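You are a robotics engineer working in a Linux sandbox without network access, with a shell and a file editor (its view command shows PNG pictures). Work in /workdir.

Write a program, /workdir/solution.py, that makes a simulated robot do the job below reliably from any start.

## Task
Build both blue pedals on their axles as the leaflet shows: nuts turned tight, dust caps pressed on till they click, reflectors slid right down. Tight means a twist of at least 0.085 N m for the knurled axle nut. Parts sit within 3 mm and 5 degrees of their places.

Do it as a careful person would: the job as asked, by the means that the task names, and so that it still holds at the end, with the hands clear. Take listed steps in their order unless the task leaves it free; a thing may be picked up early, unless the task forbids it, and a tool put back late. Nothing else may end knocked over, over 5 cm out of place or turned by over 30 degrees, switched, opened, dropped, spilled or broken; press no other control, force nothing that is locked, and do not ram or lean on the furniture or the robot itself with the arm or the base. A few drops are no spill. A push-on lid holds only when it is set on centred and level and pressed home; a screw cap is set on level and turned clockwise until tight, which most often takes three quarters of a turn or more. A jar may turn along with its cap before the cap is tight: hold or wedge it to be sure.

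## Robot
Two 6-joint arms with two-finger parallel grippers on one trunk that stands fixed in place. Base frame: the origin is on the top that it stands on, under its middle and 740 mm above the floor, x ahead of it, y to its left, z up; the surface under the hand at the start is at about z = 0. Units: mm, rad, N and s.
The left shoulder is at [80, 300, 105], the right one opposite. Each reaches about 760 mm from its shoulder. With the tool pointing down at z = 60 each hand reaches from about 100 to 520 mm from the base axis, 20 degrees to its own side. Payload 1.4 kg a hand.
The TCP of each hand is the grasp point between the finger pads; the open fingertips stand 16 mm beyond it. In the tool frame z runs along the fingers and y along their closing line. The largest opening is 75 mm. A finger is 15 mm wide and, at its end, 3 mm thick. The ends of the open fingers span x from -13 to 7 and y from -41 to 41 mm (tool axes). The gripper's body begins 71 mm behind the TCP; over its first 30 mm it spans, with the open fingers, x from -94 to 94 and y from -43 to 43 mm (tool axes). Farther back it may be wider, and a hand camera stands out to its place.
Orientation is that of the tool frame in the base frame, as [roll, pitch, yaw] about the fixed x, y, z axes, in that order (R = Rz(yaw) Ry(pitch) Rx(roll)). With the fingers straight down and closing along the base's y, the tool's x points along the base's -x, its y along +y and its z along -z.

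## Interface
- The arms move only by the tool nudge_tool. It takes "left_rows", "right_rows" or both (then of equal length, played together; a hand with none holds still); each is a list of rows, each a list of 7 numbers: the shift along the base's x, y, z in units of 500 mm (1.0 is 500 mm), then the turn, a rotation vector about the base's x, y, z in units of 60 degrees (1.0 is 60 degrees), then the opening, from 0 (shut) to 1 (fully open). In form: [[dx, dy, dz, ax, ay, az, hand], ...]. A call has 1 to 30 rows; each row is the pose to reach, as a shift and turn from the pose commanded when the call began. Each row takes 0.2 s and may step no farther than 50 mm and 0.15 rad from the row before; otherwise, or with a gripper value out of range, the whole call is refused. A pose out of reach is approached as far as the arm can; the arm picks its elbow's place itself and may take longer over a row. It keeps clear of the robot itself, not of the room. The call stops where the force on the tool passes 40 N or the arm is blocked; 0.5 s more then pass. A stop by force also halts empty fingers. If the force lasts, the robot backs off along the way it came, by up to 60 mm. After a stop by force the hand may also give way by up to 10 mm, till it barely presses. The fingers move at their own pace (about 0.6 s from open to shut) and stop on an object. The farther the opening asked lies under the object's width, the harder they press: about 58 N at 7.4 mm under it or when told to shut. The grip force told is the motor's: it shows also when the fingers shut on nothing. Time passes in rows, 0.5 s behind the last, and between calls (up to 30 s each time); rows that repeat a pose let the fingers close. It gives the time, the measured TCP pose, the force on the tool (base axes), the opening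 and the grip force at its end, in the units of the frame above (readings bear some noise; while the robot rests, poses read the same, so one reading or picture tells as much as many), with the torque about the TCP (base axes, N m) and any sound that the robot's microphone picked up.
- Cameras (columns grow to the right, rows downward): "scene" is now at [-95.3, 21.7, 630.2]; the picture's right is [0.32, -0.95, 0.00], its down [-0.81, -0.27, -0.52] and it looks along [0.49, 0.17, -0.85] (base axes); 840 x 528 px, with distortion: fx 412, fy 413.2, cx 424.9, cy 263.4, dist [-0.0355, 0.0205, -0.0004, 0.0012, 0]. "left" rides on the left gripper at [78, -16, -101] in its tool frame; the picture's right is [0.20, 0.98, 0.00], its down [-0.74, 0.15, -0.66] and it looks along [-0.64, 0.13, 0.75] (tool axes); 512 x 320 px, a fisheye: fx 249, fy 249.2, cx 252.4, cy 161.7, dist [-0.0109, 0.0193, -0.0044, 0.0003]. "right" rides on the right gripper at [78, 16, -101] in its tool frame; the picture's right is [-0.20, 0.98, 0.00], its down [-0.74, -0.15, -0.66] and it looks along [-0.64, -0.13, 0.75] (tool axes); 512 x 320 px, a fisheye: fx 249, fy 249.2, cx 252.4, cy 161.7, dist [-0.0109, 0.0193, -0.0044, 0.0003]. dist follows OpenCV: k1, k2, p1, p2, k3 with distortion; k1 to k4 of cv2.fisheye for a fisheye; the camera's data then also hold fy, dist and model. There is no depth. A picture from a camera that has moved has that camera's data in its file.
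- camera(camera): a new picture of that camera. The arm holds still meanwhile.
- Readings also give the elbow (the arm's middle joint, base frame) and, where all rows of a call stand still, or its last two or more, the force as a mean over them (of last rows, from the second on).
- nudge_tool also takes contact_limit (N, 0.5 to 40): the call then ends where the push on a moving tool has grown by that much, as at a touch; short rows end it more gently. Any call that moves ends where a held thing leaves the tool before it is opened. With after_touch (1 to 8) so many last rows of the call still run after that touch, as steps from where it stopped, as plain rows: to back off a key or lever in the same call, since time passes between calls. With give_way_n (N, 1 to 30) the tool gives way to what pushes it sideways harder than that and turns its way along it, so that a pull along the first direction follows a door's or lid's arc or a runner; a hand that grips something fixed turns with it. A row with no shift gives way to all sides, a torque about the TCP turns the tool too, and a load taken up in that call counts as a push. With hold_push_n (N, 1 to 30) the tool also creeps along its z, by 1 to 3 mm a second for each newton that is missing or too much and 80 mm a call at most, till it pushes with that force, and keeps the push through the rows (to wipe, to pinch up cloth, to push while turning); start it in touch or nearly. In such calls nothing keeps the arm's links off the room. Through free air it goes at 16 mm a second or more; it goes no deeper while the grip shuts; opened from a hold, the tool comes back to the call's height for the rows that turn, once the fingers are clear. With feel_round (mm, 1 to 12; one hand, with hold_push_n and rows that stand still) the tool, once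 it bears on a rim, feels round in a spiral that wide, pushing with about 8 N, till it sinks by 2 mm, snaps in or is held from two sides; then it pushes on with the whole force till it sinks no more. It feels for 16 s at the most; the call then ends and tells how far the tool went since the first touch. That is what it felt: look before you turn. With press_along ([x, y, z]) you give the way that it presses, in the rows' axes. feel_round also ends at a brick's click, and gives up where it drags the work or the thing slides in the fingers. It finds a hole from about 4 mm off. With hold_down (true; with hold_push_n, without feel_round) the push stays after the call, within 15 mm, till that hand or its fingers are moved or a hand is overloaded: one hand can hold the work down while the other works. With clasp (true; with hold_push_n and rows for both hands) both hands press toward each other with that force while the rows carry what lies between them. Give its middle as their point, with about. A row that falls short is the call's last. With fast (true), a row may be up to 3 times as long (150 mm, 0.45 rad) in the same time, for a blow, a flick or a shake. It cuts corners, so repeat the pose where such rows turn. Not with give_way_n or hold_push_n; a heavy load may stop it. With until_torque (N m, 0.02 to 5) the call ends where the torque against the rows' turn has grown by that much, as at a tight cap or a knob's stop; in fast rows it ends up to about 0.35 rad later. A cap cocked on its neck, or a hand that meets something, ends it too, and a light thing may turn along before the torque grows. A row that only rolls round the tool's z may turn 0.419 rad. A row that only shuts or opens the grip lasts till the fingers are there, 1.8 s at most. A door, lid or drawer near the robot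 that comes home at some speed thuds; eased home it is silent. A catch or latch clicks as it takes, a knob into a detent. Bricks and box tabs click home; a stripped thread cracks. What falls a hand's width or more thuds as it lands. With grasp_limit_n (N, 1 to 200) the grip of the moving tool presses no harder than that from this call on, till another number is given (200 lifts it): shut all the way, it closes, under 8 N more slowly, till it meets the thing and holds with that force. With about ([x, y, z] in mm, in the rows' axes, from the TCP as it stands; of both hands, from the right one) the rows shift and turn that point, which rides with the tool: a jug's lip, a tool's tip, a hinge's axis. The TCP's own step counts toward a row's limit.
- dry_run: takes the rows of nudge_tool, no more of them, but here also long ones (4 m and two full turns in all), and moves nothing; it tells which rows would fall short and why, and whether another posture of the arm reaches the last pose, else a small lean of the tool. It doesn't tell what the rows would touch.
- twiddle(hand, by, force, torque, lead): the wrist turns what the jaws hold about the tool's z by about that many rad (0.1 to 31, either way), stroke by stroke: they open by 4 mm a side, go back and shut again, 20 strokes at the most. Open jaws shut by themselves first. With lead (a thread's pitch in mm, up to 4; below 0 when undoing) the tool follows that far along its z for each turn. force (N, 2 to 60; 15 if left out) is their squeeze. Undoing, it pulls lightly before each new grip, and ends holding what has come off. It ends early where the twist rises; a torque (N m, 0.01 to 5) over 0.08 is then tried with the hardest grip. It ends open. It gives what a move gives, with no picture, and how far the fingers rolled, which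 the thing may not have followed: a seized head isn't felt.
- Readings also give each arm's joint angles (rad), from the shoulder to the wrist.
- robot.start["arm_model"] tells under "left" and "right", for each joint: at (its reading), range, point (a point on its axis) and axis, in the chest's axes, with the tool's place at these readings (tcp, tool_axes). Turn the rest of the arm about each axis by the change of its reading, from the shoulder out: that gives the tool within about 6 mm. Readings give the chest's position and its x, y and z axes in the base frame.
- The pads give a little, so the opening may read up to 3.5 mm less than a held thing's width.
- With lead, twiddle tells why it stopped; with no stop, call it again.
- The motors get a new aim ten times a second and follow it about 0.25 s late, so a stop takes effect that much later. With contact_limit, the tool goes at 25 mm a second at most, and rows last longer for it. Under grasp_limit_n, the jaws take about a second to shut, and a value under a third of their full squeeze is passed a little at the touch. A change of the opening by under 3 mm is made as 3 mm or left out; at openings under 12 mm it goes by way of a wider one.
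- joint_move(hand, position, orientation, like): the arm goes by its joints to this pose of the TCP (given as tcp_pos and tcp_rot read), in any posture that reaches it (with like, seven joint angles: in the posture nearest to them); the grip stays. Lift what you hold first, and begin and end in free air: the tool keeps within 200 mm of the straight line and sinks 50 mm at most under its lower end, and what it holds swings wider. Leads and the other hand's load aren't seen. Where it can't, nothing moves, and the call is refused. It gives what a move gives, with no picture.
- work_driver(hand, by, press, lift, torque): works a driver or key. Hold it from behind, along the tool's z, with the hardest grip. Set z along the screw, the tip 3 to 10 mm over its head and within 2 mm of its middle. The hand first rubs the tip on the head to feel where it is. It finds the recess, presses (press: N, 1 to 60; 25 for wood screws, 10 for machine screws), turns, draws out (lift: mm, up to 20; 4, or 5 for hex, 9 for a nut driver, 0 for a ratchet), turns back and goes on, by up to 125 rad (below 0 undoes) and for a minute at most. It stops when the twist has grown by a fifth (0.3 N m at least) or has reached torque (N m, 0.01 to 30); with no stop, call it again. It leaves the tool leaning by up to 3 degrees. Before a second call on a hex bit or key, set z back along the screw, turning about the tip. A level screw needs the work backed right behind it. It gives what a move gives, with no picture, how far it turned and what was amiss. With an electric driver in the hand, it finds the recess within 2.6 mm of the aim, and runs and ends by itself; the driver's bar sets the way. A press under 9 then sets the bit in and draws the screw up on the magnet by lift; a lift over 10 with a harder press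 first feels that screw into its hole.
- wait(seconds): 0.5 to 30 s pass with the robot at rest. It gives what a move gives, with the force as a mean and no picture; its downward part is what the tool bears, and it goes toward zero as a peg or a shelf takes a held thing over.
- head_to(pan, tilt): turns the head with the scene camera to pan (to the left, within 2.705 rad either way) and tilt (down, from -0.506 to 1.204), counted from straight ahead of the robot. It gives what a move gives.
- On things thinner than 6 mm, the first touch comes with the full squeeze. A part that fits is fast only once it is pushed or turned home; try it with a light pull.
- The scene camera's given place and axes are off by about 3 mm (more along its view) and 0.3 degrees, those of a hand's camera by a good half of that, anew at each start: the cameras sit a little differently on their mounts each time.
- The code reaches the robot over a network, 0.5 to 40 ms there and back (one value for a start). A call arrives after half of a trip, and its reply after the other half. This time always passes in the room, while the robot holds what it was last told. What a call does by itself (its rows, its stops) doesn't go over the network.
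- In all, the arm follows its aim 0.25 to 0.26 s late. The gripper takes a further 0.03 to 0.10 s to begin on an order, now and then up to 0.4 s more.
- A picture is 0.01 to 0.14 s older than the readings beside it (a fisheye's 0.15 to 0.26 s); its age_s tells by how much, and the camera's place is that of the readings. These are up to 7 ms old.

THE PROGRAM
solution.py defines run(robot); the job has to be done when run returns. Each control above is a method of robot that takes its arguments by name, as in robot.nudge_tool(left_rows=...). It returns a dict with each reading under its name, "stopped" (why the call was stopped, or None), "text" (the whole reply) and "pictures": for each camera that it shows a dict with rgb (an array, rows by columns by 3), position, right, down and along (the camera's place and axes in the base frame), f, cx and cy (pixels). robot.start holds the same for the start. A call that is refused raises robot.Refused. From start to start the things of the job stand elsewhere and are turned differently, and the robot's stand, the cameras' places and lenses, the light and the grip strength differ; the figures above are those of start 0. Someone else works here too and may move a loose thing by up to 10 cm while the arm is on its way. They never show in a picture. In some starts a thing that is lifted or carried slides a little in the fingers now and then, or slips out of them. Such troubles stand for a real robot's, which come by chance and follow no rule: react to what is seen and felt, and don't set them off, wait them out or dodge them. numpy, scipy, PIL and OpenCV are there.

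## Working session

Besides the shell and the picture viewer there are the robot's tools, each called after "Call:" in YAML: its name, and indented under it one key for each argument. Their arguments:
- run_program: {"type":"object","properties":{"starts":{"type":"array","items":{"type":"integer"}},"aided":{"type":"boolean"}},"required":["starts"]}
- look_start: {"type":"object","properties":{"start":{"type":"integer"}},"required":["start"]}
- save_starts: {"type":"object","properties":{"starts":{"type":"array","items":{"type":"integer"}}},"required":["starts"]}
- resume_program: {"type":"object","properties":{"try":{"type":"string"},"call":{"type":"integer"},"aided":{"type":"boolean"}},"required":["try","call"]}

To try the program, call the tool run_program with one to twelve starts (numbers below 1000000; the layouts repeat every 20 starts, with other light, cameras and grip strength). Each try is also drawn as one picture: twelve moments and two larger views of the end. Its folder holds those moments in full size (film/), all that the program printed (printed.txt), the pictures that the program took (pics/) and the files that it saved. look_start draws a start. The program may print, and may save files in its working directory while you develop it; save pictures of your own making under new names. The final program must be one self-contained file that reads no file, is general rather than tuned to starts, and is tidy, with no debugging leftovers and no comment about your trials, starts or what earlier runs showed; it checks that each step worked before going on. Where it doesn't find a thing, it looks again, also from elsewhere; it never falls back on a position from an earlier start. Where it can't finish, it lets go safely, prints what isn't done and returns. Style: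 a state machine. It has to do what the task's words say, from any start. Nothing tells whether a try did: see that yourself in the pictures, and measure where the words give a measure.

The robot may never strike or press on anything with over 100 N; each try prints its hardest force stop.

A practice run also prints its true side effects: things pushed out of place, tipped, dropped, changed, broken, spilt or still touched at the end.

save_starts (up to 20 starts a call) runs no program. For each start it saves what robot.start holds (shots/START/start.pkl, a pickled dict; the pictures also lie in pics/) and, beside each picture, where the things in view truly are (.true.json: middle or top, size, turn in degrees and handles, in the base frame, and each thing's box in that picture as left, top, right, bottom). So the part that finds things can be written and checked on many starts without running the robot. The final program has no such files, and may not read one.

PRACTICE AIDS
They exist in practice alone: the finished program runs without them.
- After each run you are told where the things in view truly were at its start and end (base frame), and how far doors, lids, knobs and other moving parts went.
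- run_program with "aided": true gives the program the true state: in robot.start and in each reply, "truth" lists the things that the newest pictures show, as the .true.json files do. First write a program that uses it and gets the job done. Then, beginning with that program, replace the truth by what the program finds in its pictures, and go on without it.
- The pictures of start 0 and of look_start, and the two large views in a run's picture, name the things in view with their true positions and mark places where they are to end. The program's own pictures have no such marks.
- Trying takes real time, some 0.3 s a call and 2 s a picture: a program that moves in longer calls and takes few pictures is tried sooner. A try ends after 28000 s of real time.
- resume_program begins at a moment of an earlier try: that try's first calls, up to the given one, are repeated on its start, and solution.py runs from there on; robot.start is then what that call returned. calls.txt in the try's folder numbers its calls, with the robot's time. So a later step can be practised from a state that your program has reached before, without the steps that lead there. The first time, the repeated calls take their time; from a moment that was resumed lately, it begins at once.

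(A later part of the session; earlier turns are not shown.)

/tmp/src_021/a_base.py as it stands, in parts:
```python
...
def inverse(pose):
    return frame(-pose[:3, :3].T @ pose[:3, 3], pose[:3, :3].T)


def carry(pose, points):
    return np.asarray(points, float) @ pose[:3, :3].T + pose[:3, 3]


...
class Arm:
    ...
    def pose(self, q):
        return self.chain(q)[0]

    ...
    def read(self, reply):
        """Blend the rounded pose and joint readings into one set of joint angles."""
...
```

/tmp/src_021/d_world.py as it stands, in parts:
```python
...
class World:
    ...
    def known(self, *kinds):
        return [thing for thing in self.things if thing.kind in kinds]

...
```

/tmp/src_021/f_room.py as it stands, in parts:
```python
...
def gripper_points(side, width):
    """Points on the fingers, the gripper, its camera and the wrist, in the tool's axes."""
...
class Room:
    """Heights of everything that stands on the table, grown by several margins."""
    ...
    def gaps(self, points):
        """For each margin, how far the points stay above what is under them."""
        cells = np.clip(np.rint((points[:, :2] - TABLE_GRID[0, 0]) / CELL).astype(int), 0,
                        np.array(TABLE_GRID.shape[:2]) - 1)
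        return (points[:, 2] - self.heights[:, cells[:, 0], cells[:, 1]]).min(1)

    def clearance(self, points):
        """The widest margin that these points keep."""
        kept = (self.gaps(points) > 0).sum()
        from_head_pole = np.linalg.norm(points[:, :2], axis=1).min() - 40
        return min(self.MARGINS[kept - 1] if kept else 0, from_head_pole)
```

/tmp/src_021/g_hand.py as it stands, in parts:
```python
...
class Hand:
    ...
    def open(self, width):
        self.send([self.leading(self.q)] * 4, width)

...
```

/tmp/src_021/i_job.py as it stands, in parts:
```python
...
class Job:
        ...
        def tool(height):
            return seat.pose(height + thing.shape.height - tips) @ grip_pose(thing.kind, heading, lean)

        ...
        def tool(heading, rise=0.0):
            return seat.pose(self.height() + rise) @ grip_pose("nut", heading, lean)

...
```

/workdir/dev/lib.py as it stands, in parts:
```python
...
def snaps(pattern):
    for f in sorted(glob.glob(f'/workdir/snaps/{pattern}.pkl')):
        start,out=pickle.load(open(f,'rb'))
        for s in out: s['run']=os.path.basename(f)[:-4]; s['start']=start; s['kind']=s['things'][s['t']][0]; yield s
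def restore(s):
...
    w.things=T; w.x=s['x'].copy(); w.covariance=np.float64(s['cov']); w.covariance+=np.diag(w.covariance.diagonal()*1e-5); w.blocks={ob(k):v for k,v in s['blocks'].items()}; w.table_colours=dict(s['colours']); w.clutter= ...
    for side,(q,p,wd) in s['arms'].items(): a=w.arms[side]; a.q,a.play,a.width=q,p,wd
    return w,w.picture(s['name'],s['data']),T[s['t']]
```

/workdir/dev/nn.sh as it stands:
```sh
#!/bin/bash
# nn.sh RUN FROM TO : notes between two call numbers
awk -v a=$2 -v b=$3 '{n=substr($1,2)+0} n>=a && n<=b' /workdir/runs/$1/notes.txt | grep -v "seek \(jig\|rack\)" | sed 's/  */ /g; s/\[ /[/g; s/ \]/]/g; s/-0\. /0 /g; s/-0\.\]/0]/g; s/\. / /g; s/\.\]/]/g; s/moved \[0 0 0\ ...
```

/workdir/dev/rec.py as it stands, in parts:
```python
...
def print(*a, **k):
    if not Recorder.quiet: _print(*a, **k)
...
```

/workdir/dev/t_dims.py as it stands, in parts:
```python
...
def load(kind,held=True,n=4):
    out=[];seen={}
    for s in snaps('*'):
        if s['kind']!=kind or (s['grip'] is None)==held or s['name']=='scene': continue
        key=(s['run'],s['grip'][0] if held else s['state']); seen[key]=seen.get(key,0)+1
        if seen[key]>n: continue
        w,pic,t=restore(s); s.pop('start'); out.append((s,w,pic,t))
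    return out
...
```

```bash
cd /workdir && for s in 112 117 122; do n=$(grep "forced tamp" runs/021_start$s/notes.txt | head -1 | cut -d' ' -f1 | tr -d '#'); echo "== $s"; dev/nn.sh 021_start$s $((n-1)) $((n+22)) 190; done
```

```text
== 112
#1058 == check 
#1059 seek reflector seen 0.67/0.68 at [387.8 -45.6 49.2] moved [0 0 0.2] [0 0 -0.6] true-est [-1.9 -1.4 -0.2] z [49.0, 113.0] tilt 0 est 0.0
#1059 forced tamp
#1059 == tamp 
#1059 open None grip 0.1 20.9
#1062 glide to z 125.4 miss [-0.2 0.7 6.1] F [4.5, 3.6, 4.7] w 0.0
#1063 glide to z 116.4 miss [0.1 0.4 12.8] F [1.4, 1.6, 12.8] w 0.0
#1064 glide to z 104.4 miss [-0.2 0.2 24.1] F [-0.4, 0.2, 17.2] w 0.0
#1065 glide to z 88.4 miss [-0.6 -0.2 39.1] F [-3.1, -3.2, 20.5] w 0.0
#1066 open [0.03, -0.04, 0.0] grip 42.8 0.0
#1067 == check 
#1068 seek reflector seen 0.57/0.48 at [387.8 -45.6 49] moved [0 0 0] [-0.1 0 -0.1] true-est [-1.8 -1.4 0] z [49.0, 113.0] tilt 0 est 0.1
#1068 == finish 
== 117
#1009 == check 
#1010 seek reflector seen 0.73/0.68 at [384.9 -24.4 49.1] moved [0 -0.2 0.1] [0.2 0 0.6] true-est [1.1 0.6 -0.1] z [49.0, 113.0] tilt 0 est 0.2
#1010 forced tamp
#1010 == tamp 
#1010 open None grip 0.0 21.1
#1015 glide to z 125.5 miss [0 -0.1 5.6] F [3.0, 3.6, 7.3] w 0.0
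#1016 glide to z 116.5 miss [0.4 -0.2 14.3] F [1.5, 3.2, 8.8] w 0.0
#1017 glide to z 104.5 miss [0.5 0.2 25.2] F [-2.7, 1.2, 15.0] w 0.0
#1018 glide to z 88.5 miss [0.3 0.2 40.2] F [-3.8, -2.2, 20.0] w 0.0
#1019 open [0.06, -0.03, 0.0] grip 43.3 0.0
#1020 == check 
#1021 seek reflector seen 0.68/0.67 at [384.9 -24 49.1] moved [0 0.2 0.1] [-0.2 0 0.7] true-est [2 0.9 -0.1] z [49.0, 113.0] tilt 1 est 0.2
#1021 == finish 
== 122
#1233 == check 
#1234 seek reflector seen 0.76/0.78 at [332.4 71.2 49.6] moved [0 0.1 0.6] [-0.1 0 1.1] true-est [3.6 -4.2 -0.6] z [49.0, 113.0] tilt 0 est 0.1
#1234 forced tamp
#1234 == tamp 
#1234 open None grip 0.1 21.0
#1237 glide to z 125.1 miss [-0.5 0.6 6.3] F [3.2, -3.8, 4.3] w 0.0
#1238 glide to z 116.1 miss [-0.3 0.4 12.7] F [2.0, -0.9, 14.6] w 0.0
#1239 glide to z 104.1 miss [-0.5 0.6 23.5] F [0.5, 0.5, 19.3] w 0.0
#1240 glide to z 88.1 miss [-1.5 0 38.4] F [-2.5, 4.9, 24.1] w 0.0
#1241 open [-0.04, -0.04, 0.05] grip 41.0 0.0
#1242 == check 
#1243 seek reflector seen 0.63/0.70 at [332.5 71 49.8] moved [0.1 0 0.8] [0 0 0.6] true-est [3.5 -4 -0.8] z [49.0, 113.0] tilt 0 est 0.1
#1243 == finish 
```

```bash
cd /workdir && grep -n "== check" -A1 runs/021_start117/notes.txt | grep "reflector" | cut -c1-220; python3 - <<'EOF'
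import pickle
L=pickle.load(open('/workdir/runs/021_start117/log.pkl','rb'))
for i in range(len(L)-1,0,-1):
    t=L[i][2].get('truth')
    if t and sum('reflector' in u['name'] for u in t)==4:
        print(i)
        for u in t:
            if 'pedal' in u['name'] or 'nut' in u['name'] or 'bearing' in u['name']: print({k:v for k,v in u.items() if k not in('box',)})
        break
EOF
ls runs/021_start117
```

```text
334-#862    seek reflector seen 0.66/0.66 at [383.8 116.1  48.2] moved [-0.1  0.1 -0.8] [-0.1 -0.1 -0.8] true-est [0.3 0.8 0.8] z [49.0, 113.0] tilt 0 est 0.1
356-#924    seek reflector seen 0.64/0.63 at [384.3 -98.6  49.2] moved [0.  0.1 0.2] [-0.1  0.   0.2] true-est [-0.4  1.5 -0.2] z [49.0, 113.0] tilt 0 est 0.1
375-#959    seek reflector seen 0.49/0.50 at [384.4  41.7  48.2] moved [-0.1  0.1 -0.8] [-0.1 -0.1 -0.1] true-est [-0.4  1.3  0.8] z [49.0, 113.0] tilt 0 est 0.1
397-#1010    seek reflector seen 0.73/0.68 at [384.9 -24.4  49.1] moved [-0.  -0.2  0.1] [ 0.2 -0.   0.6] true-est [ 1.1  0.6 -0.1] z [49.0, 113.0] tilt 0 est 0.2
407-#1021    seek reflector seen 0.68/0.67 at [384.9 -24.   49.1] moved [0.  0.2 0.1] [-0.2  0.   0.7] true-est [ 2.   0.9 -0.1] z [49.0, 113.0] tilt 1 est 0.2
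1022
{'name': 'pedal body', 'centre': [385.0, 80.0, 76.0], 'size': [87.0, 30.0, 78.0], 'yaw': -91.0, 'tilt': 0, 'foot_top_z': [37.0, 115.0]}
{'name': 'small green bearing', 'centre': [385.0, 80.0, 116.0], 'size': [19.0, 19.0, 7.0], 'yaw': -91.0, 'tilt': 1, 'foot_top_z': [112.0, 120.0]}
{'name': 'pedal reflector', 'centre': [384.0, 43.0, 81.0], 'size': [7.0, 16.0, 64.0], 'yaw': -91.0, 'tilt': 0, 'foot_top_z': [49.0, 113.0]}
{'name': 'pedal reflector', 'centre': [385.0, 117.0, 81.0], 'size': [7.0, 16.0, 64.0], 'yaw': -91.0, 'tilt': 0, 'foot_top_z': [49.0, 113.0]}
{'name': 'pedal body', 'centre': [385.0, -60.0, 76.0], 'size': [87.0, 30.0, 78.0], 'yaw': 88.0, 'tilt': 1, 'foot_top_z': [37.0, 116.0]}
{'name': 'pedal reflector', 'centre': [387.0, -23.0, 81.0], 'size': [7.0, 16.0, 64.0], 'yaw': -92.0, 'tilt': 1, 'foot_top_z': [49.0, 113.0]}
{'name': 'pedal reflector', 'centre': [384.0, -97.0, 82.0], 'size': [7.0, 16.0, 64.0], 'yaw': -92.0, 'tilt': 1, 'foot_top_z': [50.0, 114.0]}
{'name': 'knurled axle nut', 'centre': [385.0, 80.0, 125.0], 'size': [18.0, 18.0, 11.0], 'yaw': -71.0, 'tilt': 0, 'foot_top_z': [120.0, 131.0]}
{'name': 'pedal dust cap', 'centre': [385.0, 80.0, 126.0], 'size': [27.0, 27.0, 21.0], 'yaw': -143.0, 'tilt': 0, 'foot_top_z': [115.0, 136.0]}
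{'name': 'pedal dust cap', 'centre': [385.0, -59.0, 126.0], 'size': [27.0, 27.0, 21.0], 'yaw': 140.0, 'tilt': 1, 'foot_top_z': [115.0, 137.0]}
calls.txt
film
film.png
log.pkl
notes.txt
pics
printed.txt
solution.py
```

```bash
cd /workdir && dev/nn.sh 021_start112 1020 1059 200; echo; dev/nn.sh 021_start115 830 865 200
```

```text
#1020 take reflector 0.57 at [262.5 7 5.2] moved [0 0.6 0.1] w 6.1 55.8 true-est [-1.6 -2 -0.2] z [5.0, 69.0] tilt 0 est 0.1
#1022 seek reflector seen 0.59/0.60 at [261.7 5.8 37.1] true-est [-1.7 -1.8 -0.1] z [37.0, 101.0] tilt 0 est 0.1
#1022 == bring 
#1024 seek reflector seen 0.66/0.67 at [387.7 -47.1 114.6] true-est [-1.9 -2 0.5] z [114.0, 179.0] tilt 1 est 0.4
#1024 == align 
#1033 seek reflector seen 0.57/0.59 at [387.9 -45.3 106.9] true-est [-2.7 -1.5 0.1] z [107.0, 171.0] tilt 0 est 0.5
#1039 seek reflector seen 0.57/0.57 at [387.3 -46 105.5] true-est [-2.3 -2.1 -0.5] z [105.0, 170.0] tilt 0 est 0.1
#1039 == insert 
#1040 glide to z 142.6 miss [-0.9 -1.1 6.5] F [4.8, 2.8, 4.6] w 6.1
#1041 glide to z 136.6 miss [-0.9 -1.1 10.2] F [-0.5, 0.2, 11.0] w 6.1
#1041 XX Trouble('the reflector catches at a height of 98 mm')
#1041 == recover 
#1045 == bring 
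#1047 seek reflector seen 0.62/0.64 at [387 -47.1 112.8] true-est [-2.1 -1.1 0.2] z [113.0, 177.0] tilt 1 est 0.4
#1047 == align 
#1054 seek reflector seen 0.65/0.67 at [387.8 -45.7 105.9] true-est [-2.7 -1.3 0.1] z [106.0, 170.0] tilt 0 est 0.2
#1054 == insert 
#1055 glide to z 142.6 miss [0 0 1.2] F [5.4, 6.0, 2.9] w 6.1
#1056 glide to z 122.6 miss [0.9 0.5 1.6] F [5.3, 3.7, 2.2] w 6.1
#1056 == release 
#1056 open [-0.02, 0.08, -0.02] grip 55.7 6.1
#1058 == check 
#1059 seek reflector seen 0.67/0.68 at [387.8 -45.6 49.2] moved [0 0 0.2] [0 0 -0.6] true-est [-1.9 -1.4 -0.2] z [49.0, 113.0] tilt 0 est 0.0
#1059 forced tamp
#1059 == tamp 
#1059 open None grip 0.1 20.9

#835 seek reflector seen 0.67/0.68 at [390.2 170.2 104.7] true-est [-4.3 -2.2 -0.7] z [104.0, 169.0] tilt 0 est 0.2
#844 seek reflector seen 0.61/0.67 at [388.2 167.8 104.9] true-est [-4.2 -1.8 0.1] z [105.0, 169.0] tilt 0 est 0.1
#844 == insert 
#845 glide to z 140.1 miss [-2.3 -0.3 6.9] F [4.5, -2.9, 5.7] w 5.9
#846 glide to z 134.1 miss [-2.9 -0.5 11.6] F [2.6, -1.5, 14.2] w 5.9
#846 XX Trouble('the reflector catches at a height of 100 mm')
#846 == recover 
#850 == bring 
#852 seek reflector seen 0.59/0.59 at [389.3 167.8 114.8] true-est [-4.4 -1.8 0.2] z [115.0, 179.0] tilt 0 est 0.1
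#852 == align 
#860 seek reflector seen 0.59/0.60 at [389.9 170.1 105.5] true-est [-4 -2 0.5] z [106.0, 170.0] tilt 0 est 0.1
#863 seek reflector seen 0.64/0.66 at [389.6 169 104.8] true-est [-3.7 -2 0.2] z [105.0, 169.0] tilt 0 est 0.2
#863 == insert 
#864 glide to z 140.1 miss [0.7 -0.2 0.2] F [6.0, -2.4, 2.0] w 5.9
#865 glide to z 121.1 miss [0.4 0.7 1.2] F [5.2, -1.8, 2.0] w 5.9
#865 == release 
#865 open [-0.06, 0.1, 0.0] grip 54.0 5.9
```

```bash
cd /workdir && dev/nn.sh 021_start114 868 905 200; echo; dev/nn.sh 021_start119 545 590 200; echo;  dev/nn.sh 021_start131 608 650 200
```

```text
#872 == approach nut right cost 2.5 lean 12 60 -45 from [250.8 -11.4 0]
#876 seek nut seen 0.83/0.84 at [250.8 -11.4 0] true-est [0.2 -0.6 0.5] z [0.0, 11.0] tilt 0 est 0.0
#880 seek nut seen 0.82/0.86 at [250.7 -11.4 0] true-est [0.3 -0.6 0.5] z [0.0, 11.0] tilt 0 est 0.0
#880 == grasp 
#881 glide to z 19.1 miss [2.2 1 10.7] F [-3.6, -2.7, 10.1] w 32.6
#882 glide to z 18.1 miss [1.7 1.6 11.7] F [-0.4, -4.0, 11.5] w 32.8
#883 glide to z 15.1 miss [2 1.4 14.4] F [-2.9, -3.4, 12.9] w 32.6
#883 XX Trouble('the fingers met something')
#883 == recover 
#883 open [0.91, -0.87, -0.1] grip 0.0 32.6
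#885 == survey 
#889 seek cap seen 0.95/0.96 at [263 -182.3 0] true-est [1 -0.7 0.5] z [0.0, 21.0] tilt 0 est 0.0
#889 seek cap seen 0.86/0.86 at [406.4 222.9 0] true-est [0.6 -0.9 0.5] z [0.0, 21.0] tilt 0 est 0.0
#889 seek nut seen 0.91/0.92 at [250.7 -11.4 0] true-est [0.3 -0.6 0.5] z [0.0, 11.0] tilt 0 est 0.0

#546 seek green seen 0.76/0.81 at [384.9 134.4 133.2] true-est [0.1 -4.5 0.3] z [133.0, 140.0] tilt 0 est 0.1
#546 == insert 
#547 glide to z 140.3 miss [0.3 -0.5 0.6] F [5.4, -1.6, 2.7] w 17.4
#548 glide to z 133.3 miss [-0.2 0.2 2.4] F [4.7, -2.0, 1.7] w 17.4
#548 == release 
#548 open [0.02, 0.05, -0.06] grip 55.4 17.4
#550 == check 
#551 seek green seen 0.80/0.80 at [385 134.4 112.9] moved [-0.1 -0.3 0.2] [0 0 0] true-est [0 -4.4 -0.4] z [112.0, 121.0] tilt 4 est 0.0
#551 == approach nut left cost 2.6 lean 12 -75 -120 from [320.7 105.2 0]
#553 seek nut seen 0.70/0.80 at [320.3 105.3 0] moved [-0.4 0.1 0] [0 0 0] true-est [-0.3 -4.3 0.5] z [0.0, 11.0] tilt 0 est 0.0
#557 seek nut seen 0.70/0.70 at [320.3 105.3 0] true-est [-0.3 -4.3 0.5] z [0.0, 11.0] tilt 0 est 0.0
#557 == grasp 
#558 glide to z 19.1 miss [2.4 -0.9 10.5] F [-1.7, 3.8, 12.6] w 33.0
#559 glide to z 18.1 miss [1.8 -1.2 11.3] F [-3.2, 4.5, 12.2] w 33.0
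#560 glide to z 15.1 miss [2.1 -0.9 14.2] F [-3.7, 5.1, 13.4] w 33.0
#560 XX Trouble('the fingers met something')
#560 == recover 
#560 open [-1.29, -1.01, -0.01] grip 0.1 33.0
#562 == survey 
#566 seek cap seen 0.96/0.96 at [415 -206.4 0] true-est [-2 -4.6 0.5] z [0.0, 21.0] tilt 0 est 0.0
#566 seek cap seen 0.80/0.81 at [407.7 277.9 0] true-est [0.3 -4.9 0.5] z [0.0, 21.0] tilt 0 est 0.0
#566 seek nut seen 0.93/0.94 at [307.8 49.5 0] true-est [-0.8 -4.5 0.5] z [0.0, 11.0] tilt 0 est 0.0
#566 seek nut seen 0.89/0.91 at [320.3 105.3 0] true-est [-0.3 -4.3 0.5] z [0.0, 11.0] tilt 0 est 0.0
#566 == approach nut left cost 2.7 lean 12 -90 -120 from [307.8 49.5 0]
#568 seek nut seen 0.68/0.77 at [307.5 49.8 0] moved [-0.3 0.2 0] [0 0 0] true-est [-0.5 -4.8 0.5] z [0.0, 11.0] tilt 0 est 0.0
#570 seek nut seen 0.70/0.72 at [307.5 49.9 0] moved [0 0.1 0] [0 0 0] true-est [-0.5 -4.9 0.5] z [0.0, 11.0] tilt 0 est 0.0
#570 == grasp 
#571 glide to z 19.1 miss [-0.3 0.2 -0.8] F [-0.5, 0.4, 2.9] w 33.3
#573 take nut 0.54 at [307.4 49.9 0] moved [-0.1 0.1 0] w 16.4 54.8 true-est [-0.4 -4.9 0.5] z [0.0, 11.0] tilt 0 est 0.0
#575 seek nut seen 0.50/0.56 at [307.5 49.9 20.9] true-est [-0.5 -4.9 -0.4] z [21.0, 32.0] tilt 0 est 0.1
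#575 == bring 
#577 seek nut seen 0.61/0.59 at [385.8 136.5 142.8] true-est [0.2 -4.5 0.7] z [143.0, 154.0] tilt 0 est 0.1
#577 == align 
#586 seek nut seen 0.58/0.58 at [386.1 134.9 130.4] true-est [-0.1 -4.9 0.1] z [130.0, 141.0] tilt 0 est 0.2

#613 == approach green right cost 2.0 lean 12 -90 -60 from [173.9 -242.9 13]
#616 seek green seen 0.89/0.89 at [174 -242.9 13] true-est [-6 -1.1 0.5] z [13.0, 20.0] tilt 0 est 0.0
#622 seek green seen 0.85/0.86 at [174 -242.9 13] true-est [-6 -1.1 0.5] z [13.0, 20.0] tilt 0 est 0.0
#622 == grasp 
#623 XX Trouble('the arm fell short')
#623 == recover 
#623 open [-0.06, 0.08, 0.0] grip 0.0 32.8
#626 == survey 
#630 seek cap seen 0.93/0.93 at [333.4 -270.6 0] true-est [-6.4 -1.4 0.5] z [0.0, 21.0] tilt 0 est 0.0
#630 seek cap seen 0.85/0.86 at [258.5 166.5 0] true-est [-4.5 -1.5 0.5] z [0.0, 21.0] tilt 0 est 0.0
#630 seek nut seen 0.87/0.87 at [240.1 79.5 0] true-est [-5.1 -1.5 0.5] z [0.0, 11.0] tilt 0 est 0.0
#630 seek nut seen 0.88/0.90 at [265.5 -175.2 0] true-est [-5.5 -0.8 0.5] z [0.0, 11.0] tilt 0 est 0.0
```

```bash
cd /workdir && dev/nn.sh 021_start114 1308 1335 200; echo; dev/nn.sh 021_start115 920 950 200; echo; sed -n 620,626p runs/021_start131/calls.txt | cut -c1-300; python3 - <<'EOF'
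import pickle
L=pickle.load(open('/workdir/runs/021_start131/log.pkl','rb'))
print(L[623][2]['text'])
EOF
```

```text
#1311 == approach reflector left cost 2.8 lean 12 -90 -90 from [181.3 21 5]
#1314 seek reflector seen 0.69/0.72 at [181.3 21 5] true-est [0.7 -1 0] z [5.0, 69.0] tilt 0 est 0.0
#1317 seek reflector UNSEEN 0.40/0.41 at [181.3 21 5] true-est [0.7 -1 0] z [5.0, 69.0] tilt 0 est 0.0
#1317 XX Trouble('the reflector is not where it was')
#1317 == recover 
#1317 open None grip 0.0 20.6
#1319 == survey 

#921 seek reflector seen 0.07/0.54 at [288.2 49.8 5] moved [0.2 7.8 0] [0 0 -0.3] true-est [-6.2 -4.8 0] z [5.0, 69.0] tilt 5 est 0.0
#928 seek reflector UNSEEN 0.40/0.42 at [288.2 49.8 5] true-est [-6.2 -4.8 0] z [5.0, 69.0] tilt 5 est 0.0
#928 XX Trouble('the reflector is not where it was')
#928 == recover 
#928 open None grip 0.1 21.1
#930 == survey 
#934 == approach reflector right cost 2.6 lean 24 -90 -90 from [287.9 53.2 5]
#936 seek reflector seen 0.04/0.52 at [286.9 48.8 5] moved [-1.1 -4.4 0] [0 0 0.9] true-est [-4.9 -3.8 0] z [5.0, 69.0] tilt 5 est 0.0
#940 seek reflector seen 0.55/0.56 at [287 48.8 5] moved [0.1 0 0] [0 0 0.3] true-est [-5 -3.8 0] z [5.0, 69.0] tilt 5 est 0.0
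#940 == grasp 
#941 glide to z 52.5 miss [0.8 0.1 -0.3] F [0.1, 0.6, 2.7] w 21.1
#943 take reflector 0.37 at [287 48.9 5] moved [0 0.1 0] w 5.9 54.5 true-est [-4 -1.8 0] z [5.0, 69.0] tilt 0 est 0.2
#945 seek reflector seen 0.52/0.52 at [286.6 48.2 37] true-est [-4.6 -1.2 0] z [37.0, 101.0] tilt 0 est 0.1
#945 == bring 
#947 seek reflector seen 0.55/0.56 at [391.3 32.1 121.2] true-est [-4.8 -1.8 -0.2] z [121.0, 185.0] tilt 1 est 1.0
#947 == align 

620 390.7 s nudge_tool
621 393.0 s nudge_tool
622 393.0 s camera
623 394.7 s nudge_tool
624 396.0 s nudge_tool
625 397.7 s nudge_tool
626 398.5 s joint_move
time: 394.7
left_tcp_pos: [310.8, 396.7, 215.2]
left_tcp_rot: [3.121, 0.309, -2.792]
left_force: [4.4, -0.1, 2.3]
left_ft_torque: [0.06, -0.06, 0.11]
left_width: 32.8
left_gripper_force: 0.1
left_joint angles: [-0.356, -0.07, 0.0, 1.52, 1.381, 1.588, -0.007]
left_elbow: [61.1, 299.9, 368.0]
right_tcp_pos: [169.4, -239.7, 42.1]
right_tcp_rot: [-3.134, 0.255, -3.093]
right_force: [-0.1, 0.4, 1.2]
right_ft_torque: [-0.06, 0.08, 0.0]
right_width: 32.8
right_gripper_force: 0.0
right_joint angles: [0.51, -0.658, 0.0, 2.58, 0.993, 1.689, 0.449]
right_elbow: [-63.1, -369.1, 314.1]
right hand out of reach, approached as far as the arm can: row 4 (row 4: the arm would meet the robot's body; short by 6.0 mm and 0.0 rad)
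right joints allow a turn about the tool's z of: [0.524, 0.0]
chest position: [0.2, 0.2, 105.0]
chest axes: [[1.0, 0.0, 0.0], [0.0, 1.0, 0.0], [0.0, 0.0, 1.0]]
head pan, tilt: [0.0, 0.998]
```

```bash
cd /workdir && cat dev/jdump.py dev/lib.py dev/crops.py dev/replay.py dev/ov.py; dev/nn.sh 021_start131 630 660 200
```

```text
"""jdump.py RUN...: replays; saves for each nudge call: side, q before, commands, q after, state, load"""
import sys,pickle,os,numpy as np
class End(BaseException): pass
def dump(run):
    g={}; exec(compile(open(f'/workdir/runs/{run}/solution.py').read(),'solution.py','exec'),g); g['print']=lambda *a,**k:None
    out=[]; snaps=[]; grip={}; state=['']
    class Replay:
        Refused=ValueError
        def __init__(s): s.log=pickle.load(open(f'/workdir/runs/{run}/log.pkl','rb')); s.start=s.log[0][2]; s.i=0
        def seen(s,*a): pass
        def __getattr__(s,n):
            def f(**k):
                s.i+=1
                if s.i>=min(len(s.log),LIMIT.get(run,9999)) or s.log[s.i][0]!=n: raise End()
                return s.log[s.i][2]
            return f
    r=Replay(); W=g['World']; seek=W.seek; take=g['Hand'].take; read=W.read; follow=g['Hand'].follow; goal=[None]
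    def mynote(*a):
        if a[0]=='==': state[0]=a[1]
    g['note']=mynote
    def myfollow(h,path,*a,**k):
        goal[0]=(np.array(path),h.q.copy(),h.extra_lead.copy()); res=follow(h,path,*a,**k); out[-1]['ways']=res[1]; out[-1]['link']=h.q.copy(); return res
    def myread(w,side,reply,commands=()):
        a=w.arms[side]; q0=a.q.copy(); c0=a.command.copy(); read(w,side,reply,commands)
        out.append(dict(call=r.i,side=side,q0=q0,c0=c0,cmd=np.array(commands),q=a.q.copy(),state=state[0],load=a.weight_torque(a.q),goal=goal[0],F=reply.get(side+'_force'),tcp=reply.get(side+'_tcp_pos'),time=reply['time'])); goal[0]=None
    def mytake(h,t,*a):
        take(h,t,*a); grip[t]=(r.i,h.own.copy())
    def myseek(w,pic,t,*a,**k):
        ix=lambda o: ('T',w.things.index(o)) if isinstance(o,g['Thing']) and o in w.things else None if isinstance(o,g['Thing']) else o
        if t in w.things and pic.name!='scene': snaps.append(dict(call=r.i,state=state[0],x=w.x.copy(),cov=np.float32(w.covariance),blocks={ix(k):v for k,v in w.blocks.items()},things=[(u.kind,u.base if ix(u.carrier) or u.carrier is None else w.pose(u.carrier)@u.base,ix(u.carrier)) for u in w.things],
            arms={s:(a.q.copy(),a.play.copy(),a.width) for s,a in w.arms.items()},colours=dict(w.table_colours),name=pic.name,data=r.log[r.i][2]['pictures'][pic.name],truth=r.log[r.i][2].get('truth',[]),
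            t=w.things.index(t),grip=grip.get(t) if isinstance(t.carrier,str) else None,clutter=0))
        return seek(w,pic,t,*a,**k)
    W.seek=myseek; g['Hand'].take=mytake; W.read=myread; g['Hand'].follow=myfollow
    try: g['run'](r)
    except End: pass
    pickle.dump(out,open(f'/workdir/snaps/{run}.j','wb')); pickle.dump((r.start,snaps),open(f'/workdir/snaps/{run}.pkl','wb')); print(run,len(out),len(snaps),'of',r.i,len(r.log),flush=True)
LIMIT={'020_start102':800,'020_start103':760,'020_start106':560}
for run in sys.argv[1:]: dump(run)
import pickle,sys,time,glob,json,os
for f in sorted(glob.glob('/workdir/src/[a-z]_*.py')): exec(compile(open(f).read(),f,'exec'))
sys.path.insert(0,'/workdir/dev'); from sheet import sheet
np.set_printoptions(precision=2, suppress=True, linewidth=200)
rad=np.radians; deg=np.degrees
def overlay(w,pic,things,scale=2,crop=None,x=None):
    x=w.x if x is None else x
    im=(255*np.clip(pic.rgb[:,:,::-1]/255,0,1)**.8).astype(np.uint8); o=np.zeros(2)
    if crop is not None:
        x0,y0,x1,y1=[int(v) for v in crop]; im=cv2.copyMakeBorder(im,200,200,200,200,0)[y0+200:y1+200,x0+200:x1+200]; o=np.array([x0,y0])
    im=cv2.resize(im,None,fx=scale,fy=scale,interpolation=cv2.INTER_CUBIC)
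    E=w.edges(pic,things,x)
    if E.count:
        px,inw,_,_=w.linearised(pic,things,E,x,{}); off,pl=w.offsets(pic,E,px,inw,2.5)
        for p,d,s in zip(px,off,pl):
            c=(0,255,0) if abs(d)<.7 and s>.4 else (0,255,255) if s>.4 else (0,0,255)
            cv2.circle(im,tuple((((p-o+.5)*scale-.5)*16).astype(int).tolist()),14,c,-1,cv2.LINE_AA,4)
    return im
NAMES={'large red bearing':'red','small green bearing':'green','pedal body':'body','pedal reflector':'reflector','knurled axle nut':'nut','pedal dust cap':'cap'}
def truth(s):
    T={}
    for f in glob.glob(f'/workdir/shots/{s%20}/pics/000_*.true.json'):
        for t in json.load(open(f))['things']:
            if 'centre' in t: T[(NAMES.get(t['name'],t['name']),)+tuple(t['centre'])]=t.get('yaw',0)
    return [k+(v,) for k,v in T.items()]
def snaps(pattern):
    for f in sorted(glob.glob(f'/workdir/snaps/{pattern}.pkl')):
        start,out=pickle.load(open(f,'rb'))
        for s in out: s['run']=os.path.basename(f)[:-4]; s['start']=start; s['kind']=s['things'][s['t']][0]; yield s
def restore(s):
    w=World(s['start']); T=[Thing(k) for k,b,c in s['things']]; ob=lambda k: T[k[1]] if isinstance(k,tuple) and k[0]=='T' else k
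    for t,(k,b,c) in zip(T,s['things']): t.carrier=ob(c); t.base=b
    w.things=T; w.x=s['x'].copy(); w.covariance=np.float64(s['cov']); w.covariance+=np.diag(w.covariance.diagonal()*1e-5); w.blocks={ob(k):v for k,v in s['blocks'].items()}; w.table_colours=dict(s['colours']); w.clutter=np.float32(s['clutter'])
    for side,(q,p,wd) in s['arms'].items(): a=w.arms[side]; a.q,a.play,a.width=q,p,wd
    return w,w.picture(s['name'],s['data']),T[s['t']]
"""crops.py "run:call,call;run:call" crop cols scale : raw hand pictures, turned upright"""
import sys,pickle,numpy as np,cv2
sys.path.insert(0,'/workdir/dev'); from sheet import sheet
ims=[];lab=[]
for part in sys.argv[1].split(';'):
    run,ids=part.split(':'); L=pickle.load(open(f'/workdir/runs/{run}/log.pkl','rb'))
    for i in ids.split(','):
        n,k,r=L[int(i)]; im=r['pictures'][k['camera']]['rgb'][:,:,::-1]
        if k['camera']!='scene': im=im[::-1,::-1]
        ims.append((255*(np.asarray(im)/255.)**.75).astype(np.uint8)); lab.append(run[:3]+'/'+run[9:]+' '+i)
sheet(ims,'/workdir/v/a.png',int(sys.argv[3]),float(sys.argv[4]),crop=eval(sys.argv[2]),labels=lab)
"""replay.py RUN [tags]: runs solution.py (or the run's own) on recorded replies"""
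import sys,pickle,os,cv2,numpy as np
sys.path.insert(0,'/workdir/dev'); from sheet import sheet
run=sys.argv[1]; g={}; exec(compile(open(os.environ.get('SRC',run+'/solution.py')).read(),'solution.py','exec'),g)
src=open('/workdir/dev/lib.py').read(); exec(src[src.index('def overlay'):src.index('NAMES=')],g)
class End(BaseException): pass
class Replay:
    replay=True; Refused=ValueError
    def __init__(s): s.log=pickle.load(open(run+'/log.pkl','rb')); s.start=s.log[0][2]; s.i=0; s.ims={}
    def seen(s,w,pic,tag):
        s.ims[s.i]=(tag,g['overlay'](w,pic,w.things+w.fingers.get(pic.name,[]),3)[::-1,::-1],pic.name)
    def __getattr__(s,n):
        def f(**k):
            s.i+=1
            if s.i>=len(s.log) or s.log[s.i][0]!=n: raise End()
            return s.log[s.i][2]
        return f
r=Replay()
try: g['run'](r)
except End: print('log ends/diverges at',r.i)
os.makedirs('/tmp/ov',exist_ok=True)
for f in os.listdir('/tmp/ov'): os.remove('/tmp/ov/'+f)
for i,(tag,im,n) in r.ims.items(): cv2.imwrite(f'/tmp/ov/{i:03d}_{tag.replace(" ","_")}.png',im)
import sys,glob; sys.path.insert(0,'/workdir/dev'); from sheet import sheet
import cv2
ids=sys.argv[1].split(','); crop=eval(sys.argv[2]) if len(sys.argv)>2 else (520,400,1040,900)
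sheet([glob.glob('/tmp/ov/%03d_*'%int(i))[0] for i in ids],'/workdir/v/a.png',int(sys.argv[3]) if len(sys.argv)>3 else 3,float(sys.argv[4]) if len(sys.argv)>4 else 1,crop=crop)
#630 seek cap seen 0.93/0.93 at [333.4 -270.6 0] true-est [-6.4 -1.4 0.5] z [0.0, 21.0] tilt 0 est 0.0
#630 seek cap seen 0.85/0.86 at [258.5 166.5 0] true-est [-4.5 -1.5 0.5] z [0.0, 21.0] tilt 0 est 0.0
#630 seek nut seen 0.87/0.87 at [240.1 79.5 0] true-est [-5.1 -1.5 0.5] z [0.0, 11.0] tilt 0 est 0.0
#630 seek nut seen 0.88/0.90 at [265.5 -175.2 0] true-est [-5.5 -0.8 0.5] z [0.0, 11.0] tilt 0 est 0.0
```

```bash
cd /workdir && export OMP_NUM_THREADS=1 OPENBLAS_NUM_THREADS=1 && (ls runs | grep ^021 | xargs -P2 -n1 timeout 280 python3 dev/jdump.py > /tmp/jd.txt 2>&1 &) ; dev/nn.sh 021_start131 660 700 200; python3 dev/crops.py "021_start114:1314,1317;021_start115:921,928,936,940" "(120,0,400,280)" 3 1.6
```

```text
#692 == approach green right cost 2.0 lean 12 -105 -60 from [174.1 -243.1 13]
#694 seek green seen 0.87/0.88 at [174.1 -243.1 13] true-est [-6.1 -0.9 0.5] z [13.0, 20.0] tilt 0 est 0.0
#697 seek green seen 0.78/0.80 at [174.1 -243.1 13] true-est [-6.1 -0.9 0.5] z [13.0, 20.0] tilt 0 est 0.0
#697 == grasp 
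#698 glide to z 31.1 miss [0 -0.2 -0.7] F [0.4, 0.2, 1.3] w 32.8
#700 take green 0.69 at [174 -243.1 13] moved [-0.1 0 0] w 17.4 60.1 true-est [-6 -0.9 0.5] z [13.0, 20.0] tilt 0 est 0.1
```

View /workdir/v/a.png

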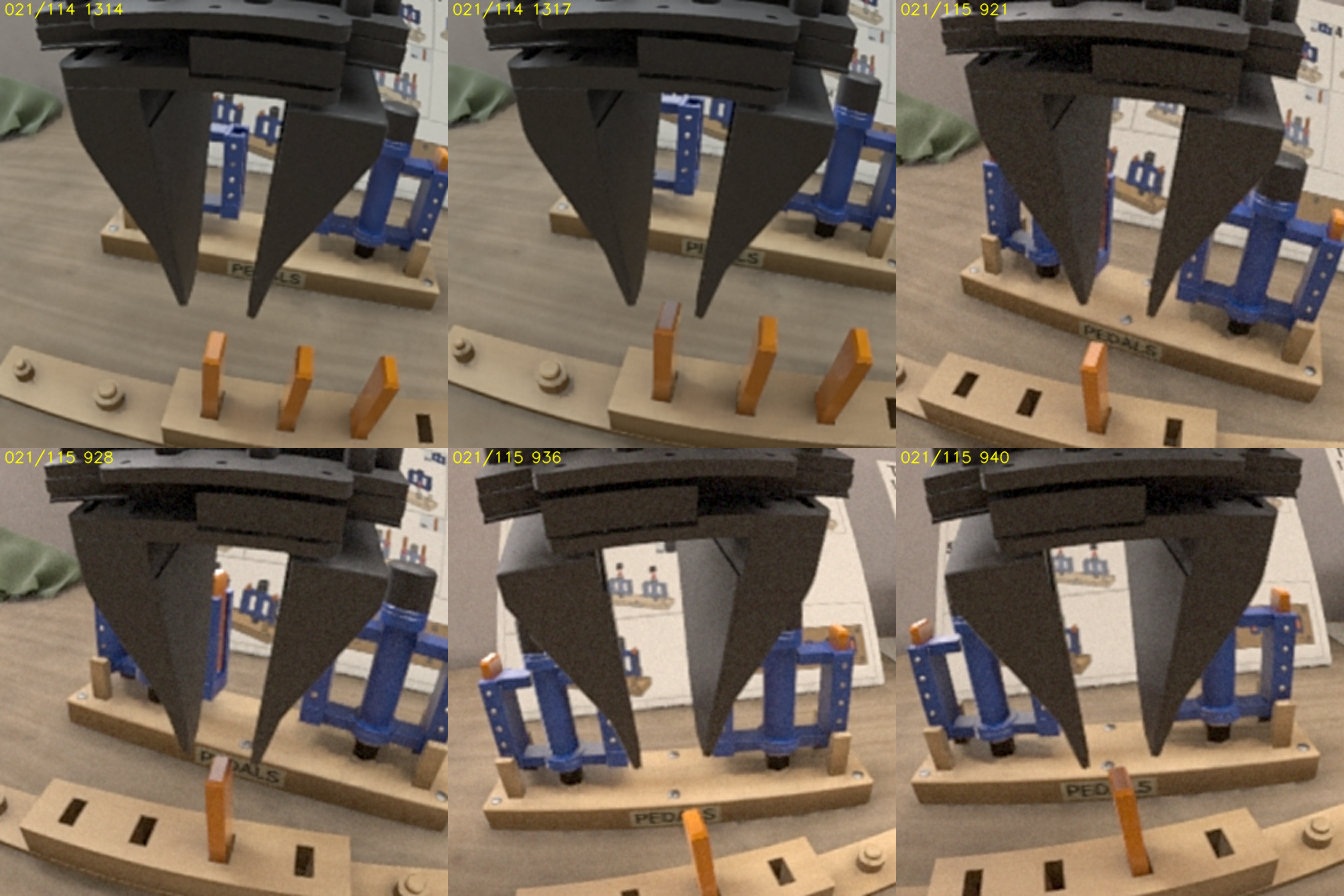

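```bash
cd /workdir && python3 - <<'EOF'
import pickle,glob
for run in sorted(glob.glob('runs/02[01]_*')):
    L=pickle.load(open(run+'/log.pkl','rb'))
    last={}
    for i,(n,k,r) in enumerate(L):
        for u in r.get('truth') or []:
            if 'reflector' in u['name'] and u['centre'][2]<38.5:
                key=round(u['centre'][1]/12)
                if u['tilt']>=2 and not any(abs(key-kk)<=1 for kk in last):
                    print(run,i,u['centre'],u['tilt'],u['yaw']); last[key]=1
EOF
grep -n "approach reflector" runs/021_start115/notes.txt
```

```text
runs/021_start115 902 [282.0, 46.0, 37.0] 5 -80.0
312:#796 == approach reflector left cost 1.8 lean 12 -90 -90 from [274.7 112.7   5. ]
345:#868 == approach reflector left cost 1.9 lean 12 -90 -90 from [281.4  77.3   5. ]
364:#891 == approach reflector right cost 2.0 lean 18 -90 -90 from [294.6   6.5   5. ]
385:#918 == approach reflector left cost 2.2 lean 18 -90 -90 from [288.  42.   5.]
394:#934 == approach reflector right cost 2.6 lean 24 -90 -90 from [287.9  53.2   5. ]
```

```bash
cd /workdir && dev/nn.sh 021_start115 868 918 200; python3 - <<'EOF'
import pickle,glob
L=pickle.load(open('runs/021_start115/log.pkl','rb'))
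for i in range(860,925):
    n,k,r=L[i]
    t=[(u['centre'],u['tilt']) for u in r.get('truth') or [] if 'reflector' in u['name'] and u['centre'][2]<38.5 and 30<u['centre'][1]<55]
    print(i,n,[kk for kk in k if 'rows' in kk],r.get('right_tcp_pos'),r.get('right_force'),r.get('right_width'),t) if i>888 and i<904 else None
EOF
```

```text
#868 seek reflector seen 0.79/0.80 at [389.6 169.5 49.3] moved [0 0.2 0.3] [-0.2 0 0.4] true-est [-3.6 -2.6 -0.3] z [49.0, 113.0] tilt 0 est 0.2
#868 == approach reflector left cost 1.9 lean 12 -90 -90 from [281.4 77.3 5]
#870 seek reflector seen 0.64/0.68 at [281.4 77.3 5] true-est [-4.4 -1.3 0] z [5.0, 69.0] tilt 0 est 0.0
#873 seek reflector seen 0.55/0.56 at [281.4 77.3 5] true-est [-4.4 -1.3 0] z [5.0, 69.0] tilt 0 est 0.0
#873 == grasp 
#874 glide to z 52.1 miss [0.7 -0.5 2] F [0.0, 0.7, 2.8] w 21.1
#875 glide to z 51.1 miss [0.7 0.4 1.3] F [0.0, 0.8, 2.0] w 21.1
#877 take reflector 0.66 at [281.5 77.3 5.1] moved [0.1 0 0.1] w 5.9 54.2 true-est [-4.5 -1.5 -0.1] z [5.0, 69.0] tilt 0 est 0.2
#879 seek reflector seen 0.63/0.64 at [280.8 77.9 37.4] true-est [-4.9 -1.9 0.6] z [38.0, 102.0] tilt 0 est 0.2
#879 == bring 
#881 seek reflector seen 0.76/0.79 at [387 96.1 119.4] true-est [-4.8 -2.2 0.6] z [119.0, 184.0] tilt 1 est 0.5
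#881 == align 
#886 seek reflector seen 0.72/0.74 at [388.9 94.8 105.4] true-est [-4.8 -1.9 0.6] z [106.0, 170.0] tilt 0 est 0.2
#886 == insert 
#887 glide to z 141.4 miss [1.2 0.5 2.1] F [6.0, -3.9, 2.7] w 5.9
#888 glide to z 121.4 miss [0.2 -0.4 0.5] F [5.6, -3.5, 2.4] w 5.9
#888 == release 
#888 open [0.04, 0.09, -0.05] grip 54.6 5.9
#890 == check 
#891 seek reflector seen 0.69/0.70 at [388.4 95 48.7] moved [-0.1 0.3 -0.3] [-0.3 -0.1 -0.3] true-est [-5.3 -2.2 0.3] z [49.0, 113.0] tilt 0 est 0.3
#891 == approach reflector right cost 2.0 lean 18 -90 -90 from [294.6 6.5 5]
#894 seek reflector seen 0.49/0.52 at [294.6 6.5 5] true-est [-5.7 -1.5 0] z [5.0, 69.0] tilt 0 est 0.0
#898 seek reflector seen 0.66/0.66 at [294.6 6.5 5] true-est [-5.7 -1.5 0] z [5.0, 69.0] tilt 0 est 0.0
#898 == grasp 
#899 glide to z 52.4 miss [-0.4 3.7 2.5] F [0.5, -0.5, 1.3] w 20.5
#900 glide to z 51.4 miss [-0.4 2.2 4.5] F [2.5, 5.3, -0.3] w 20.5
#901 glide to z 48.4 miss [0 2.8 2.5] F [-1.0, 1.3, 2.9] w 20.5
#903 take reflector 0.39 at [294.1 9.4 5] moved [-0.6 2.9 0] w 5.9 54.7 true-est [-5.1 -1.2 0] z [5.0, 69.0] tilt 1 est 0.4
#905 seek reflector seen 0.55/0.55 at [294.5 9.9 36.4] true-est [-4.5 -1.7 0.6] z [37.0, 101.0] tilt 1 est 0.3
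#905 == bring 
#907 seek reflector seen 0.58/0.57 at [391.8 -41.7 112.7] true-est [-5.9 -2.3 0.3] z [113.0, 177.0] tilt 0 est 0.1
#907 == align 
#912 seek reflector seen 0.51/0.60 at [390 -45.2 105.1] true-est [-5 -1.9 0.9] z [106.0, 170.0] tilt 0 est 0.1
#912 == insert 
#913 glide to z 140.0 miss [0.1 -0.1 3] F [4.8, 4.6, 2.4] w 5.9
#914 glide to z 134.0 miss [0.1 -0.2 0.2] F [-1.1, 0.2, 2.2] w 5.9
#915 glide to z 121.4 miss [0.5 0.1 2.8] F [5.5, 5.0, 3.0] w 5.9
#915 == release 
#915 open [-0.07, 0.09, 0.0] grip 53.9 5.9
#917 == check 
#918 seek reflector seen 0.20/0.72 at [389.6 -44.9 49.9] moved [-0.1 0.2 -28.2] [0 -0.2 1.1] true-est [-5.4 -2.1 -0.9] z [49.0, 113.0] tilt 0 est 0.2
#918 == approach reflector left cost 2.2 lean 18 -90 -90 from [288 42 5]
889 nudge_tool ['left_rows'] [315.7, -394.9, 220.1] [3.9, -0.4, 2.9] 40.6 [([283.0, 40.0, 37.0], 0)]
890 nudge_tool ['left_rows'] [315.7, -394.9, 220.1] [4.1, -1.4, 2.6] 40.6 [([283.0, 40.0, 37.0], 0)]
891 camera [] None None None [([283.0, 40.0, 37.0], 0)]
892 nudge_tool ['left_rows'] [315.7, -394.9, 220.1] [3.8, -1.8, 2.9] 40.6 [([283.0, 40.0, 37.0], 0)]
893 nudge_tool ['right_rows'] [279.6, 11.8, 111.9] [-0.5, -2.5, 0.0] 20.5 [([283.0, 40.0, 37.0], 0)]
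894 camera [] None None None [([283.0, 40.0, 37.0], 0)]
895 nudge_tool ['right_rows'] [286.0, 15.9, 98.3] [0.9, -0.1, 2.4] 20.5 [([283.0, 40.0, 37.0], 0)]
896 nudge_tool ['right_rows'] [284.4, 14.1, 97.5] [0.5, -1.1, 3.2] 20.5 [([283.0, 40.0, 37.0], 0)]
897 nudge_tool ['right_rows'] [284.4, 12.7, 94.6] [0.2, -2.1, 0.9] 20.5 [([283.0, 40.0, 37.0], 0)]
898 camera [] None None None [([283.0, 40.0, 37.0], 0)]
899 nudge_tool ['right_rows'] [283.3, 17.5, 56.5] [0.5, -0.5, 1.3] 20.5 [([283.0, 40.0, 37.0], 0)]
900 nudge_tool ['right_rows'] [285.6, 14.5, 58.4] [2.5, 5.3, -0.3] 20.5 [([283.0, 40.0, 37.0], 0)]
901 nudge_tool ['right_rows'] [285.3, 15.2, 52.5] [-1.0, 1.3, 2.9] 20.5 [([283.0, 40.0, 37.0], 0)]
902 nudge_tool ['right_rows'] [285.0, 16.4, 53.4] [-0.1, 0.6, 0.7] 5.9 [([282.0, 46.0, 37.0], 5)]
903 camera [] None None None [([282.0, 46.0, 37.0], 5)]
```

```bash
cd /workdir && sleep 420; cat /tmp/jd.txt
```

```text
021_start112 597 122 of 1069 1070
021_start113 617 122 of 1357 1358
021_start114 620 121 of 1461 1462
021_start115 689 135 of 987 988
021_start116 656 128 of 1137 1138
021_start117 666 129 of 1022 1023
021_start118 591 120 of 981 982
021_start119 710 129 of 1172 1173
021_start122 546 119 of 1244 1245
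021_start123 708 135 of 1364 1365
021_start126 643 126 of 1151 1152
```

```bash
cd /workdir && export OMP_NUM_THREADS=1 OPENBLAS_NUM_THREADS=1 && cat > dev/k1.py <<'EOF'
exec(open('/workdir/dev/lib.py').read())
for run,call,c2 in (('021_start114',880,883),('021_start119',557,560)):
    J=pickle.load(open(f'/workdir/snaps/{run}.j','rb'))
    for s in snaps(run):
        if s['call']==call:
            w,pic,t=restore(s); side=pic.name
            j=[j for j in J if j['call']==c2][0]
            w.arms[side].q=j['q']; tool=w.pose(side); print(run,side,tool[:3,3])
            jig=w.known('jig')[0]
            for x in (-70,70):
                print(' axle top in tool',carry(inverse(tool)@w.pose(jig),(x,0,128)), 'world',carry(w.pose(jig),(x,0,128)))
            for b in w.known('body'):
                P=carry(inverse(tool)@w.pose(b),[(0,0,78),(43,12,64),(43,-12,64),(-43,12,64),(-43,-12,64)]); print(' body',P.tolist() and P.round(0).tolist())
            room=Room(w,[t]); pts=gripper_points(side,32); P=carry(tool,pts); print(room.gaps(P),room.clearance(P))
            print(' camera in tool',w.mounts[side][:3,3])
EOF
python3 dev/k1.py; python3 dev/crops.py "021_start114:880;021_start119:557" "(0,0,512,320)" 2 1.3
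```

```text
021_start114 right [252.97 -10.49  30.18]
 axle top in tool [-20.89 -95.34 -95.01] world [334.17 -59.35 128.01]
 axle top in tool [-138.71  -24.75  -67.88] world [334.11  80.65 128.01]
 body [[-18.0, -95.0, -82.0], [-45.0, -63.0, -62.0], [-57.0, -83.0, -59.0], [27.0, -106.0, -78.0], [15.0, -127.0, -75.0]]
 body [[-136.0, -24.0, -55.0], [-163.0, 8.0, -35.0], [-174.0, -13.0, -32.0], [-90.0, -36.0, -51.0], [-102.0, -56.0, -48.0]]
[ 11.89   9.89 -11.91 -17.75 -23.79 -44.72] 3
 camera in tool [ 78.28  15.73 -99.67]
021_start119 left [322.83 105.53  30.18]
 axle top in tool [-142.02   32.92  -67.69] world [385.9   -5.34 127.97]
 axle top in tool [ -9.97  68.84 -97.25] world [385.15 134.66 127.97]
 body [[-139.0, 33.0, -55.0], [-92.0, 32.0, -51.0], [-98.0, 55.0, -50.0], [-173.0, 10.0, -33.0], [-179.0, 33.0, -31.0]]
 body [[-7.0, 69.0, -84.0], [39.0, 68.0, -81.0], [33.0, 91.0, -79.0], [-42.0, 46.0, -62.0], [-48.0, 69.0, -61.0]]
[ 11.82   5.43 -24.64 -30.43 -57.53 -94.86] 3
 camera in tool [  77.79  -16.77 -102.3 ]
```

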